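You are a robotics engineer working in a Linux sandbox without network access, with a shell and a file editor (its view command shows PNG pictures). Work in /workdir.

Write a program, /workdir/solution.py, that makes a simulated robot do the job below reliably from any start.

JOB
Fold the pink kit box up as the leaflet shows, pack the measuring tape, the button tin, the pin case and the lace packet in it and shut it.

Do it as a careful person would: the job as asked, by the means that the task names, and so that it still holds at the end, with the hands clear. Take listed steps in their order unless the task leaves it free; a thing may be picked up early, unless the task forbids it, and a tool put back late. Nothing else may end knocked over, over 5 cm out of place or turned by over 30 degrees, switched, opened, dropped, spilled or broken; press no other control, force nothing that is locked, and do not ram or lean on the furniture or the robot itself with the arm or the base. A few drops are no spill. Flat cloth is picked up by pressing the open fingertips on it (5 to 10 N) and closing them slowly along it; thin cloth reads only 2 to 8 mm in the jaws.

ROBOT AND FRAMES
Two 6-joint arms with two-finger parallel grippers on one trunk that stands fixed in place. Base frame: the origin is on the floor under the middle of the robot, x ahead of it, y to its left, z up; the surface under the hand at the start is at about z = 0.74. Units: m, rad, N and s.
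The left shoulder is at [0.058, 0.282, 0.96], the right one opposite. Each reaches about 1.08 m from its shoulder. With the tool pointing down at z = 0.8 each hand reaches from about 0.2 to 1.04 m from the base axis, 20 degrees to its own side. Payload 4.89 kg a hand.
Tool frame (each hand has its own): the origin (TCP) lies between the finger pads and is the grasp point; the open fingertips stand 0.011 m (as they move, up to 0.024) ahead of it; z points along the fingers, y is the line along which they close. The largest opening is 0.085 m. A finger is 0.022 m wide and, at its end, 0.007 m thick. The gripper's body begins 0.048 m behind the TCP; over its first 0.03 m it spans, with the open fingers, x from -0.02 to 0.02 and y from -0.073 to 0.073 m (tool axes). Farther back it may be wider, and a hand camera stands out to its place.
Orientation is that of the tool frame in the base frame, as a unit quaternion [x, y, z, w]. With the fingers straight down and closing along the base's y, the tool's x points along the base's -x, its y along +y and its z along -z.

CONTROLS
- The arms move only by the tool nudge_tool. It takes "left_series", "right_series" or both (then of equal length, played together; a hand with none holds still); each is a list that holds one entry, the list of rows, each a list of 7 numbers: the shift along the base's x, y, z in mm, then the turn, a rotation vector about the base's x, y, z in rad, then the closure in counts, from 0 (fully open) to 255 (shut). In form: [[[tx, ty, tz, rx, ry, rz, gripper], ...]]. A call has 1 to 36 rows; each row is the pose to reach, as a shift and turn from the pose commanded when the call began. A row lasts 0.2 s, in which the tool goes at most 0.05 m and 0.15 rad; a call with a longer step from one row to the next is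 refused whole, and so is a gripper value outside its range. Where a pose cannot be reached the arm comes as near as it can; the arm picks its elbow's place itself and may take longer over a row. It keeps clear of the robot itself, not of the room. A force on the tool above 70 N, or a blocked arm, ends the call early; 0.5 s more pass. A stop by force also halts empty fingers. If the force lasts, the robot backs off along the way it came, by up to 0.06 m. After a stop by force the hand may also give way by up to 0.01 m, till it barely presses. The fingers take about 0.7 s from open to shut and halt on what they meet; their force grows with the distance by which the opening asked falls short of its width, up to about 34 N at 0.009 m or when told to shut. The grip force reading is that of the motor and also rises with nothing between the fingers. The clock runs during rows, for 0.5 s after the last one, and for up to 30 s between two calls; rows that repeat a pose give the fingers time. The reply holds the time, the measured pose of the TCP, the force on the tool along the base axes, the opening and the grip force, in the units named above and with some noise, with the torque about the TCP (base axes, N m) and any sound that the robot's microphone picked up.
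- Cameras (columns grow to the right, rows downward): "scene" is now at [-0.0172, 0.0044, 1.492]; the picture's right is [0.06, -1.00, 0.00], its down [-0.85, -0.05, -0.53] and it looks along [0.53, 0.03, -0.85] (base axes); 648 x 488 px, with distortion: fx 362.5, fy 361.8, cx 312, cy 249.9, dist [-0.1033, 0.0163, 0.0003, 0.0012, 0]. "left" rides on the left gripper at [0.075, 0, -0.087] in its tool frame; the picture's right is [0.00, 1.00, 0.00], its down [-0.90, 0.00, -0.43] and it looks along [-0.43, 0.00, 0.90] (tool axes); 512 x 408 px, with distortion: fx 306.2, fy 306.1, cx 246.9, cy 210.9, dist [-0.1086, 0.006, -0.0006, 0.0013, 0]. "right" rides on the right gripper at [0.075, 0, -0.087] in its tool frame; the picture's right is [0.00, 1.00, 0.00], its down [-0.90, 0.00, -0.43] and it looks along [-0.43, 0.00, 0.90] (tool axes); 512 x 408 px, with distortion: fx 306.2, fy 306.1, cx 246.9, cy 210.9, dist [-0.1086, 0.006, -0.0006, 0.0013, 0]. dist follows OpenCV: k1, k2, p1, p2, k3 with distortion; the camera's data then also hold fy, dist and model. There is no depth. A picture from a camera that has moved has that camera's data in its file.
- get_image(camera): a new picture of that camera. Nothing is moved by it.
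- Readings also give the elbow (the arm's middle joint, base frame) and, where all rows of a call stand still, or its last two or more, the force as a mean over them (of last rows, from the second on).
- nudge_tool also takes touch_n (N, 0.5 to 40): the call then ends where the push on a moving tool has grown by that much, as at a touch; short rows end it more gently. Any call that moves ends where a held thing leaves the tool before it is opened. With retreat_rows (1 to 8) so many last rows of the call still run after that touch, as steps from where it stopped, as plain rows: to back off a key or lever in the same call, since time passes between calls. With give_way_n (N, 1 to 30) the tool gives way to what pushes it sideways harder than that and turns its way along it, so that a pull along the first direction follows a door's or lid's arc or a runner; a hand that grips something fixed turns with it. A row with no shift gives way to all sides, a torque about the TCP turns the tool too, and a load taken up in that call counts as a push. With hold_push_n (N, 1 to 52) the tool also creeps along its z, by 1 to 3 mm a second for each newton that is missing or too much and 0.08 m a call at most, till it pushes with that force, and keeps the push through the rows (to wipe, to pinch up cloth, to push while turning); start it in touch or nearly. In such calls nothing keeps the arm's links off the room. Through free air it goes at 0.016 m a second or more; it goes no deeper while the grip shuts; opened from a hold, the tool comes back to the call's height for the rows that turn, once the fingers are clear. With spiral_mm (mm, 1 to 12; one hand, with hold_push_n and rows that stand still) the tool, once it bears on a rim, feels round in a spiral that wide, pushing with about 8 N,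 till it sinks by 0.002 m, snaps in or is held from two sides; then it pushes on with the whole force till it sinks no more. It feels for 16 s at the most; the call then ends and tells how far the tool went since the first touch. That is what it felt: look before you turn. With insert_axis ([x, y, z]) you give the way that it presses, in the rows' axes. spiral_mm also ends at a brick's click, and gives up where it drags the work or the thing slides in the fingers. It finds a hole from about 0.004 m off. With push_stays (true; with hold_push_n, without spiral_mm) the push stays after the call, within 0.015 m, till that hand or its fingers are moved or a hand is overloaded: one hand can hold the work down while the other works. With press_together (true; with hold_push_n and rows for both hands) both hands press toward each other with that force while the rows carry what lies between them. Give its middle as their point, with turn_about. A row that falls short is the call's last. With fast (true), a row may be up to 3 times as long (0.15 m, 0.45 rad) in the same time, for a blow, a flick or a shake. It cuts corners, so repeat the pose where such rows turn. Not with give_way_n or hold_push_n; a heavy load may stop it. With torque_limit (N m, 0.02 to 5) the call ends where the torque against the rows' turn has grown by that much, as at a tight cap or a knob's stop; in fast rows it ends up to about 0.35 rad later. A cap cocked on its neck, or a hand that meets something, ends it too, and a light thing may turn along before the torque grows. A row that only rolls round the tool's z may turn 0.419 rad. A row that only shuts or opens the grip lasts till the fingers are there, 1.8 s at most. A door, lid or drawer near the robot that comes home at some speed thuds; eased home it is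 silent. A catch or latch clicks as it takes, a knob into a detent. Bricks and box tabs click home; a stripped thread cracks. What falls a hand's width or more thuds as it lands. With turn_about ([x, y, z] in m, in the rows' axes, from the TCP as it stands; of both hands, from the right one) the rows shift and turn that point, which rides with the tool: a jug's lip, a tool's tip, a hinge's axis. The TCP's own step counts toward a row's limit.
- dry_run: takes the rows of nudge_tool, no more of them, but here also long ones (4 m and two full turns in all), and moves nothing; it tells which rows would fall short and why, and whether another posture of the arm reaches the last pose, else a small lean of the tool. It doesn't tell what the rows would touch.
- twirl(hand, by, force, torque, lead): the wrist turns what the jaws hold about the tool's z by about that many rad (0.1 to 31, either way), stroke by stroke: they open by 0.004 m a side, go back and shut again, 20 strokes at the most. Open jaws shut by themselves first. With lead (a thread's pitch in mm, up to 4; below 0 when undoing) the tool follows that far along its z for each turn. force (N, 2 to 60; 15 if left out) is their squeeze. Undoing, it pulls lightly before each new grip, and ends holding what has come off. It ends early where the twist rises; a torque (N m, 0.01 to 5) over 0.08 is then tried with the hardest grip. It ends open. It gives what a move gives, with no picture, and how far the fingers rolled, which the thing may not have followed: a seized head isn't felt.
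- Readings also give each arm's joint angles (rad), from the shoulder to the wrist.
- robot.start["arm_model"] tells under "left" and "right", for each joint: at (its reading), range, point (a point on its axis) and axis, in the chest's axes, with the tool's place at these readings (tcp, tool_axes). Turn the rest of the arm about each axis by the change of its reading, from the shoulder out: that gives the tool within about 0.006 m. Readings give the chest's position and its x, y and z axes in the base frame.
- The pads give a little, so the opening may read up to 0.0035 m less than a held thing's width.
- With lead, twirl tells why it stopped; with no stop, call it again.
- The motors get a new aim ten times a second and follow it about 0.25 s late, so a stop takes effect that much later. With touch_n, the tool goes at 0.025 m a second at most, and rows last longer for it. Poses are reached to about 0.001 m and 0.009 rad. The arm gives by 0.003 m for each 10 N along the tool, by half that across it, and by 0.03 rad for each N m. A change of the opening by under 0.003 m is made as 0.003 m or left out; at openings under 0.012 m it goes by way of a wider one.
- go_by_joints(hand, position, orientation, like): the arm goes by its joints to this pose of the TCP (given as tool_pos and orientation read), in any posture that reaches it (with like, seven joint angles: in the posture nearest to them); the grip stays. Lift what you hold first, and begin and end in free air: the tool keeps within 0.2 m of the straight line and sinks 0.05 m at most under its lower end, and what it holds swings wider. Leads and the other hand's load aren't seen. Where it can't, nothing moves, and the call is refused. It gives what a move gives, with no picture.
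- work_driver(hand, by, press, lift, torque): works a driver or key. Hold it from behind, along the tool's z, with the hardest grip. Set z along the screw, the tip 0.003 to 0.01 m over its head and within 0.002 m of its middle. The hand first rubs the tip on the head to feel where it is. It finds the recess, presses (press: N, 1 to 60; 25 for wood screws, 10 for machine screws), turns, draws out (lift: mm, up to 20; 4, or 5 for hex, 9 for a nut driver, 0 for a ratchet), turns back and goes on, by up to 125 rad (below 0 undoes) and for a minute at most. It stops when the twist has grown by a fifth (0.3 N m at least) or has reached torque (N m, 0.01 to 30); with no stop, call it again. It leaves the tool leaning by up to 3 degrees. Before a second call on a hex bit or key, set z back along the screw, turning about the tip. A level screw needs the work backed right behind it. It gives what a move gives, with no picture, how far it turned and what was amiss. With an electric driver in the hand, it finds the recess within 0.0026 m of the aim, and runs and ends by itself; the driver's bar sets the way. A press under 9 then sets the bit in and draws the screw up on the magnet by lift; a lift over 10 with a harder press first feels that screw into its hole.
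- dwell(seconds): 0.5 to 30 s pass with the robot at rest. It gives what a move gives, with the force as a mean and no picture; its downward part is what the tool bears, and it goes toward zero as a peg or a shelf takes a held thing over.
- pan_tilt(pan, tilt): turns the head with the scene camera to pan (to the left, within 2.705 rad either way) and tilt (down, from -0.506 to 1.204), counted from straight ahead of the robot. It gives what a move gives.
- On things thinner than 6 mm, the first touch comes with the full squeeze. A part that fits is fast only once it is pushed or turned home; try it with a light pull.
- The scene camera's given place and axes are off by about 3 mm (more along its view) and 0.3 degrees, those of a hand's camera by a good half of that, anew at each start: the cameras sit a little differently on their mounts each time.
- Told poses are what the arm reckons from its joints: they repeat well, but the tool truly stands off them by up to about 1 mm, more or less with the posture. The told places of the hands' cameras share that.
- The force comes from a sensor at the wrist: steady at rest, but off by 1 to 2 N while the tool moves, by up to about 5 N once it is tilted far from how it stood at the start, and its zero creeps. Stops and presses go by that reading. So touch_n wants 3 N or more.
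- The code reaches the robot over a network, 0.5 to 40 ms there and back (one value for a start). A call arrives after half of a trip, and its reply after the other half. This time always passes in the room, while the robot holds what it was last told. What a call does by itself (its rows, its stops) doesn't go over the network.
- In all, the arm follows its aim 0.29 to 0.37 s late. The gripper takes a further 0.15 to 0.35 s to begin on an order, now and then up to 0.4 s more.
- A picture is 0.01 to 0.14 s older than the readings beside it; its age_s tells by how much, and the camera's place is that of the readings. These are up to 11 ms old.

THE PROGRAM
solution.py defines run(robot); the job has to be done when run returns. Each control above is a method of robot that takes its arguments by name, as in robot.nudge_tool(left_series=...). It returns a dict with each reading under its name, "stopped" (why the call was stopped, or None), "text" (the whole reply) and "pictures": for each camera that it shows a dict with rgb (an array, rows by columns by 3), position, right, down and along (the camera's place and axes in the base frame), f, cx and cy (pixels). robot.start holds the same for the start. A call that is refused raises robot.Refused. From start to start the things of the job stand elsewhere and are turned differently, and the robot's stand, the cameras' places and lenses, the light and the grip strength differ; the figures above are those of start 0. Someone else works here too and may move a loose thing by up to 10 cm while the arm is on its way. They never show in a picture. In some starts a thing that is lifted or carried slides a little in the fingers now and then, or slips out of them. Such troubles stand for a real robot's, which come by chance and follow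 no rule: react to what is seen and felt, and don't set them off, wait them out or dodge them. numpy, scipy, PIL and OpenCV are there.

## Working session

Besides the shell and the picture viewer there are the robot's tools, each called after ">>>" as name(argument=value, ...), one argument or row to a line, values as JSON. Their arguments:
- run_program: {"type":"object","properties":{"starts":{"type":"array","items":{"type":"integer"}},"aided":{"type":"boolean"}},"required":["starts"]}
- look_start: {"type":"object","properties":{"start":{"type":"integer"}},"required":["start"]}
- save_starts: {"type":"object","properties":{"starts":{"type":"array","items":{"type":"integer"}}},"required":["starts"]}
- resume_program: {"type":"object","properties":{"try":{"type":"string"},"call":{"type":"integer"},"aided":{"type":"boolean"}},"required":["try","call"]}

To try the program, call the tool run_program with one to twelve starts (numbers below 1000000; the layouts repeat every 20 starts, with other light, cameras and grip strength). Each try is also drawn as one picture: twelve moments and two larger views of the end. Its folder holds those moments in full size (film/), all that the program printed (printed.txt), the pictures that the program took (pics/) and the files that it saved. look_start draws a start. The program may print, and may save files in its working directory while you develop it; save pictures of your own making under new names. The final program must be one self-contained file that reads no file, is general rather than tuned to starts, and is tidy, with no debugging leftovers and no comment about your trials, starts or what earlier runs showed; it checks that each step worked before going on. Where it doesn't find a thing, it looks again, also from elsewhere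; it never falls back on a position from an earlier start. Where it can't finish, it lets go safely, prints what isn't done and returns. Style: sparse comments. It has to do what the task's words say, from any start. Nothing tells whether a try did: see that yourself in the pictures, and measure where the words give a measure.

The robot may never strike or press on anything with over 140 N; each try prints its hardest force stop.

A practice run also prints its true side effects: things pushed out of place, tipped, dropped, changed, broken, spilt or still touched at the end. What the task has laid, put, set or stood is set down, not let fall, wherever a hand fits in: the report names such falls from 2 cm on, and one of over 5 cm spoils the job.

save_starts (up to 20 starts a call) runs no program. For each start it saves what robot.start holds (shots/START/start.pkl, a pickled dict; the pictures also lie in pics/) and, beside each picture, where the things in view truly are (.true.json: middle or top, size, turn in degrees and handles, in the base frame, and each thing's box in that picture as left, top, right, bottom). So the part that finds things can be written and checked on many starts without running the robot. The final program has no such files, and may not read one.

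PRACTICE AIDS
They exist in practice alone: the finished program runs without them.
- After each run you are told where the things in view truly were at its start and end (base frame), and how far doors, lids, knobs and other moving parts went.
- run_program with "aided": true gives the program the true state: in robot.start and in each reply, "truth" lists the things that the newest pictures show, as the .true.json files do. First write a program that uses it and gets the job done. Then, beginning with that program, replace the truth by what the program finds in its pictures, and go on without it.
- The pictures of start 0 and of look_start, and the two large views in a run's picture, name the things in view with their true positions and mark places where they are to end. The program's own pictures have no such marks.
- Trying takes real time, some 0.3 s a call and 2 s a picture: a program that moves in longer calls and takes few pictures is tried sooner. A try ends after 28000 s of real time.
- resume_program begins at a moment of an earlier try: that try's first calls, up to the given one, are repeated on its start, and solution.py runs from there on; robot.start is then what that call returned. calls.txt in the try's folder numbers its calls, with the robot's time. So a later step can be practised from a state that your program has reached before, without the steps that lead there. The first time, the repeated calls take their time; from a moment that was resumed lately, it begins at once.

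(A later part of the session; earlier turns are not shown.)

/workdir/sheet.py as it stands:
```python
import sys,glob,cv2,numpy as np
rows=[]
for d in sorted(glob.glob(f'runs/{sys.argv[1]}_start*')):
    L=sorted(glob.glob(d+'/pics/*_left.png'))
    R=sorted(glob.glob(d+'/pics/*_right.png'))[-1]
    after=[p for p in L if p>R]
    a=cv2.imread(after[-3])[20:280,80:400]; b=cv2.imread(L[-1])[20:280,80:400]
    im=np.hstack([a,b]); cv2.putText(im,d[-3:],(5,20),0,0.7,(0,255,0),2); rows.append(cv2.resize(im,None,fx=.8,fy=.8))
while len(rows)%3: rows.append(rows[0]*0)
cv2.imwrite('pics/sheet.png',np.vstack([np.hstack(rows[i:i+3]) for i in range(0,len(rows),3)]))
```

```bash
cd /workdir && cmp solution.py final_076.py && echo same && wc -l solution.py && python sheet.py 077 && ls runs/077_start326495 runs/077_start326495/pics && cat runs/077_start326495/printed.txt
```

```text
same
1432 solution.py
runs/077_start326495:
calls.txt
film
film.png
pics
printed.txt
solution.py

runs/077_start326495/pics:
000_left.json
000_left.png
000_right.json
000_right.png
000_scene.json
000_scene.png
004_right.json
004_right.png
006_right.json
006_right.png
010_left.json
010_left.png
013_left.json
013_left.png
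015_left.json
015_left.png
019_left.json
019_left.png
023_left.json
023_left.png
039_left.json
039_left.png
061_left.json
061_left.png
071_left.json
071_left.png
075_left.json
075_left.png
085_left.json
085_left.png
089_right.json
089_right.png
092_right.json
092_right.png
106_right.json
106_right.png
130_right.json
130_right.png
134_left.json
134_left.png
137_left.json
137_left.png
151_left.json
151_left.png
165_left.json
165_left.png
168_left.json
168_left.png
171_left.json
171_left.png
184_left.json
184_left.png
187_left.json
187_left.png
190_left.json
190_left.png
199_left.json
199_left.png
202_right.json
202_right.png
204_right.json
204_right.png
210_left.json
210_left.png
214_right.json
214_right.png
216_right.json
216_right.png
220_right.json
220_right.png
222_right.json
222_right.png
227_left.json
227_left.png
232_right.json
232_right.png
234_right.json
234_right.png
237_right.json
237_right.png
239_right.json
239_right.png
244_left.json
244_left.png
248_right.json
248_right.png
250_right.json
250_right.png
252_right.json
252_right.png
254_right.json
254_right.png
259_left.json
259_left.png
264_right.json
264_right.png
266_right.json
266_right.png
269_right.json
269_right.png
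271_right.json
271_right.png
276_left.json
276_left.png
281_right.json
281_right.png
283_right.json
283_right.png
286_left.json
286_left.png
307_left.json
307_left.png
309_left.json
309_left.png
pin case: the fingers don't get down beside the pin case
The box is folded, packed and shut.
```

View /workdir/pics/sheet.png

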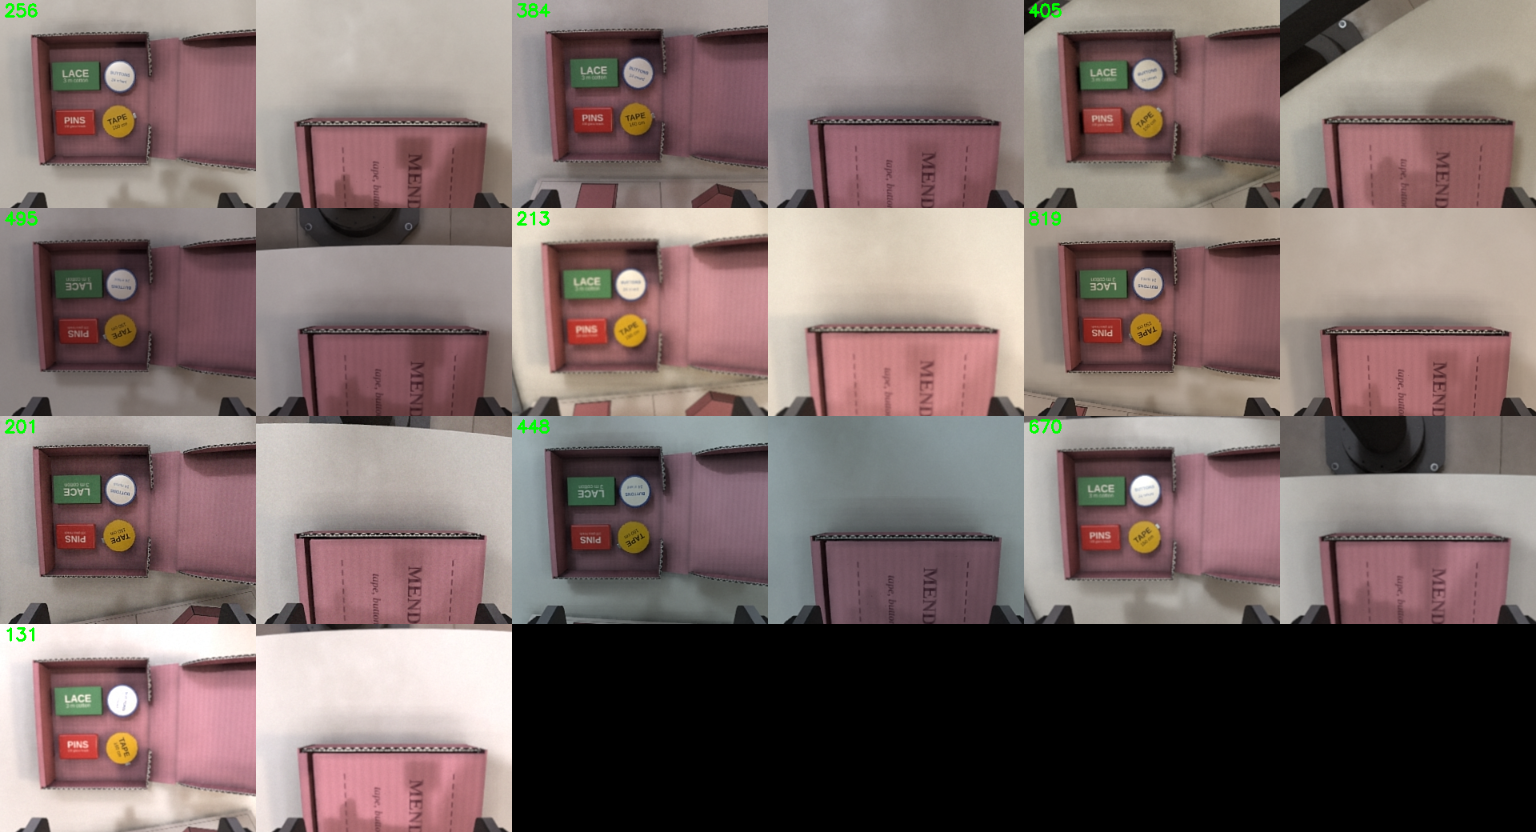

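```bash
cd /workdir && sed -n 228,262p runs/077_start326495/calls.txt | cut -c1-260 && grep -n "get down beside" -B32 -A14 solution.py
```

```text
228 438.1 s nudge_tool
229 440.3 s nudge_tool
230 440.3 s get_image
231 442.0 s nudge_tool
232 442.0 s get_image
233 444.0 s nudge_tool
234 445.6 s nudge_tool
235 447.0 s nudge_tool
236 451.2 s nudge_tool
237 451.2 s get_image
238 456.6 s nudge_tool
239 457.8 s nudge_tool
240 459.4 s nudge_tool
241 459.4 s get_image
242 461.1 s nudge_tool
243 461.1 s get_image
244 464.8 s nudge_tool
245 467.0 s nudge_tool
246 467.0 s get_image
247 470.0 s nudge_tool
248 473.2 s nudge_tool
249 475.0 s nudge_tool
250 478.8 s nudge_tool
251 481.6 s nudge_tool
252 482.6 s nudge_tool
253 484.0 s nudge_tool
254 485.2 s nudge_tool
255 486.2 s nudge_tool
256 487.2 s nudge_tool
257 489.1 s nudge_tool
258 490.1 s nudge_tool
259 490.9 s nudge_tool
260 491.7 s nudge_tool
261 492.9 s nudge_tool
262 494.1 s nudge_tool
1235-            for _ in range(3):
1236-                views = []
1237-                for point in placed([*guess[:2], self.pose[2]], [(-55, 30), (55, 30)]):
1238-                    aim = self.over(point, self.pose[2], 118, WIDEST)
1239-                    self.arms.move({"right": [self.risen("right"), aim]}, wait=1, roughly=True)
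1240-                    views.append(self.view("right"))
1241-                    self.note_items(views[-1], 120)
1242-                found = (find_item(view, item, guess, 120, least=0.2) for view in views)
1243-                found = next((pose for pose in found if pose is not None), guess)
1244-                lie = fit_item(views, item, found)
1245-                if lie:
1246-                    found = self.room.items[item] = lie.pose
1247-                if np.linalg.norm(found[:2] - guess[:2]) < 30:
1248-                    if lie:
1249-                        return lie
1250-                    break
1251-                guess = found
1252-        raise Failed(f"the {item.name} isn't to be seen")
1253-
1254-    def is_in_box(self, item, lie):
1255-        """Tells whether an item lies on the box's floor or, after several tries, at least under the lid's height."""
1256-        outline = relative(self.pose, placed(lie.pose, item_outline(item)))
1257-        return lie.top < (item.height + 13 if self.tries < 5 else 45) and np.all(abs(outline - [0, 4]) < [94, 82])
1258-
1259-    def grip(self, item, lie, yaw, width):
1260-        move, wide = self.arms.move, min(width + 14, WIDEST)
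1261-        grasp = self.over(lie.pose, yaw, max(6, lie.height - 7), width)._replace(opening=wide)
1262-        near_box = distance_to(self.pose, (183, 163), lie.pose) < 65
1263-        heights = 90, max(lie.top + 10, 58 if near_box else 0)
1264-        move({"right": [self.risen("right"), *(self.over(lie.pose, yaw, z, wide) for z in heights)]})
1265-        move({"right": [grasp]}, 5, touch_n=8)
1266-        if self.arms.here("right").point[2] > grasp.point[2] + 7:
1267:            raise Stopped(f"the fingers don't get down beside the {item.name}")
1268-        move({"right": [self.arms.here("right")._replace(opening=width - 9)]})
1269-        if abs(self.arms.opening("right") - width) > 6:
1270-            raise Stopped(f"the {item.name} isn't between the fingers")
1271-
1272-    def set_down(self):
1273-        """Lowers what the right hand holds till it touches, and lets go of it."""
1274-        here = self.arms.here("right")
1275-        self.arms.move({"right": [here._replace(point=here.point + (2 - self.arms.tip("right")[2]) * UP)]},
1276-                       3, laden=True, touch_n=4)
1277-        self.arms.move({"right": [self.arms.here("right")._replace(opening=self.arms.opening("right") + 10)]})
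1278-
1279-    def lay_flat(self, item, lie):
1280-        """Takes an item that leans or stands on edge back to the tray, and tips it flat there."""
1281-        self.grip(item, lie, reachable(lie.yaw), lie.width)
```

```bash
cd /workdir && python - <<'E'
from PIL import Image, ImageDraw
names=['232_right','234_right','237_right','239_right','248_right','250_right','252_right','254_right']
S=Image.new('RGB',(512*4,408*2))
for i,n in enumerate(names):
    im=Image.open(f'runs/077_start326495/pics/{n}.png').convert('RGB')
    ImageDraw.Draw(im).text((5,5),n,fill=(0,255,0))
    S.paste(im,((i%4)*512,(i//4)*408))
S.save('pics/pin_retry.png')
E
```

```text
(no output)
```

View /workdir/pics/pin_retry.png

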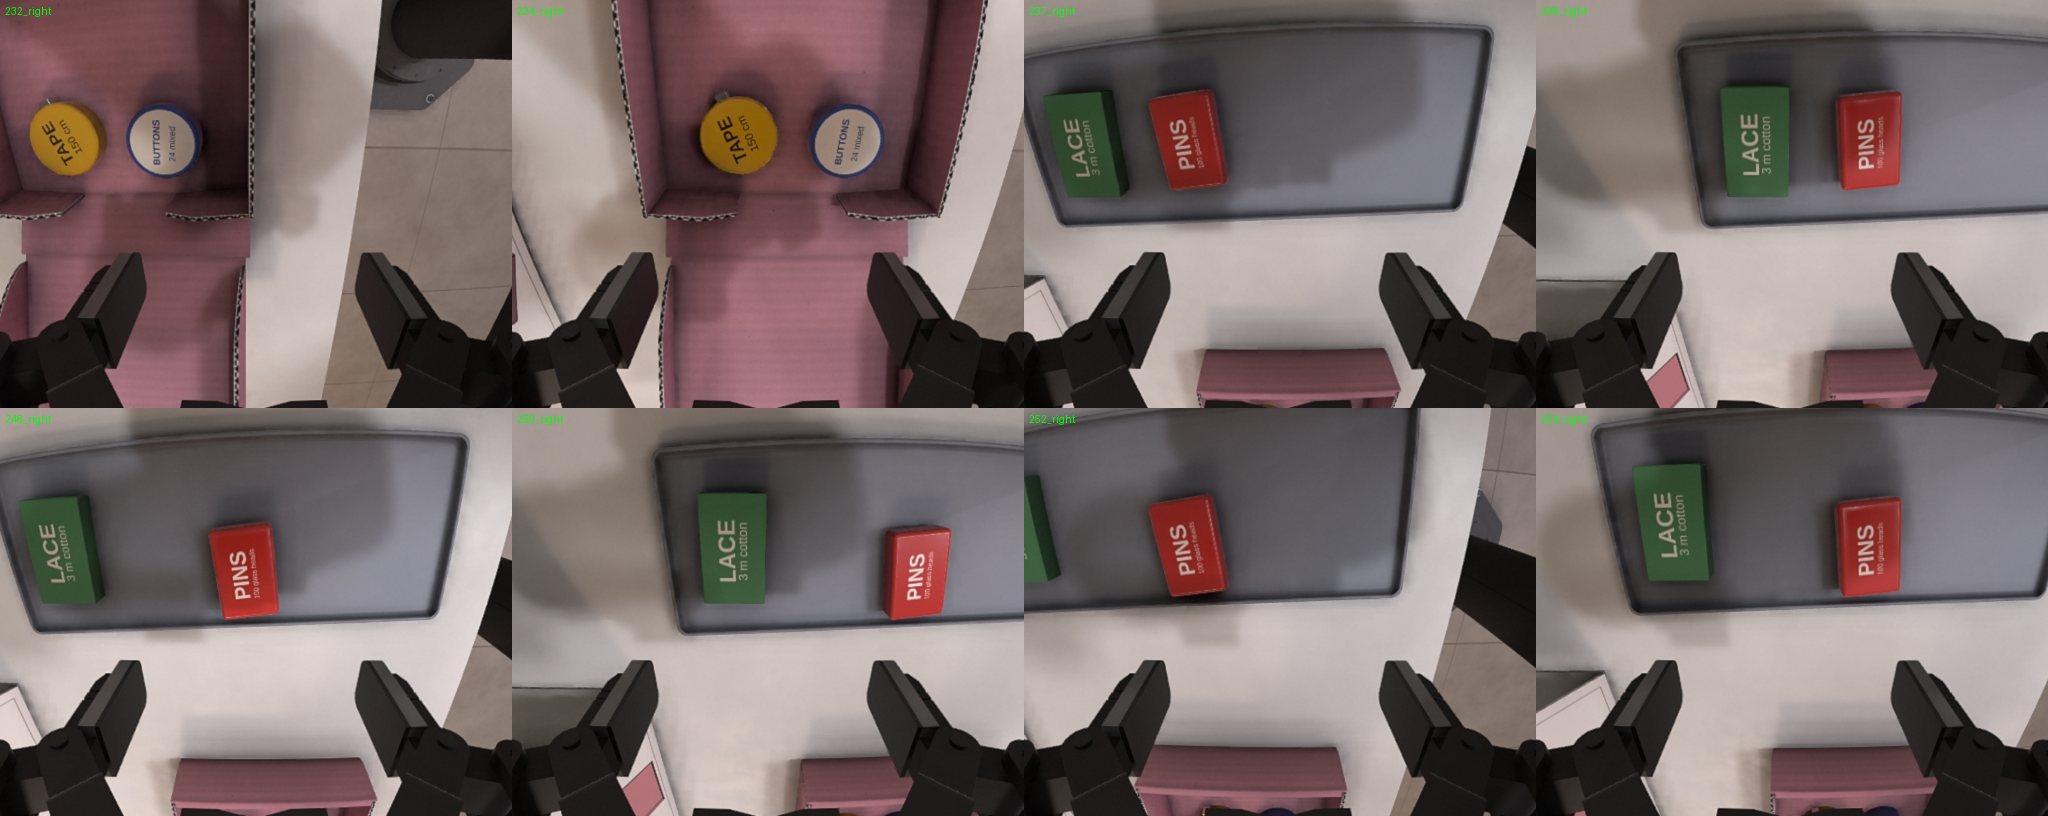

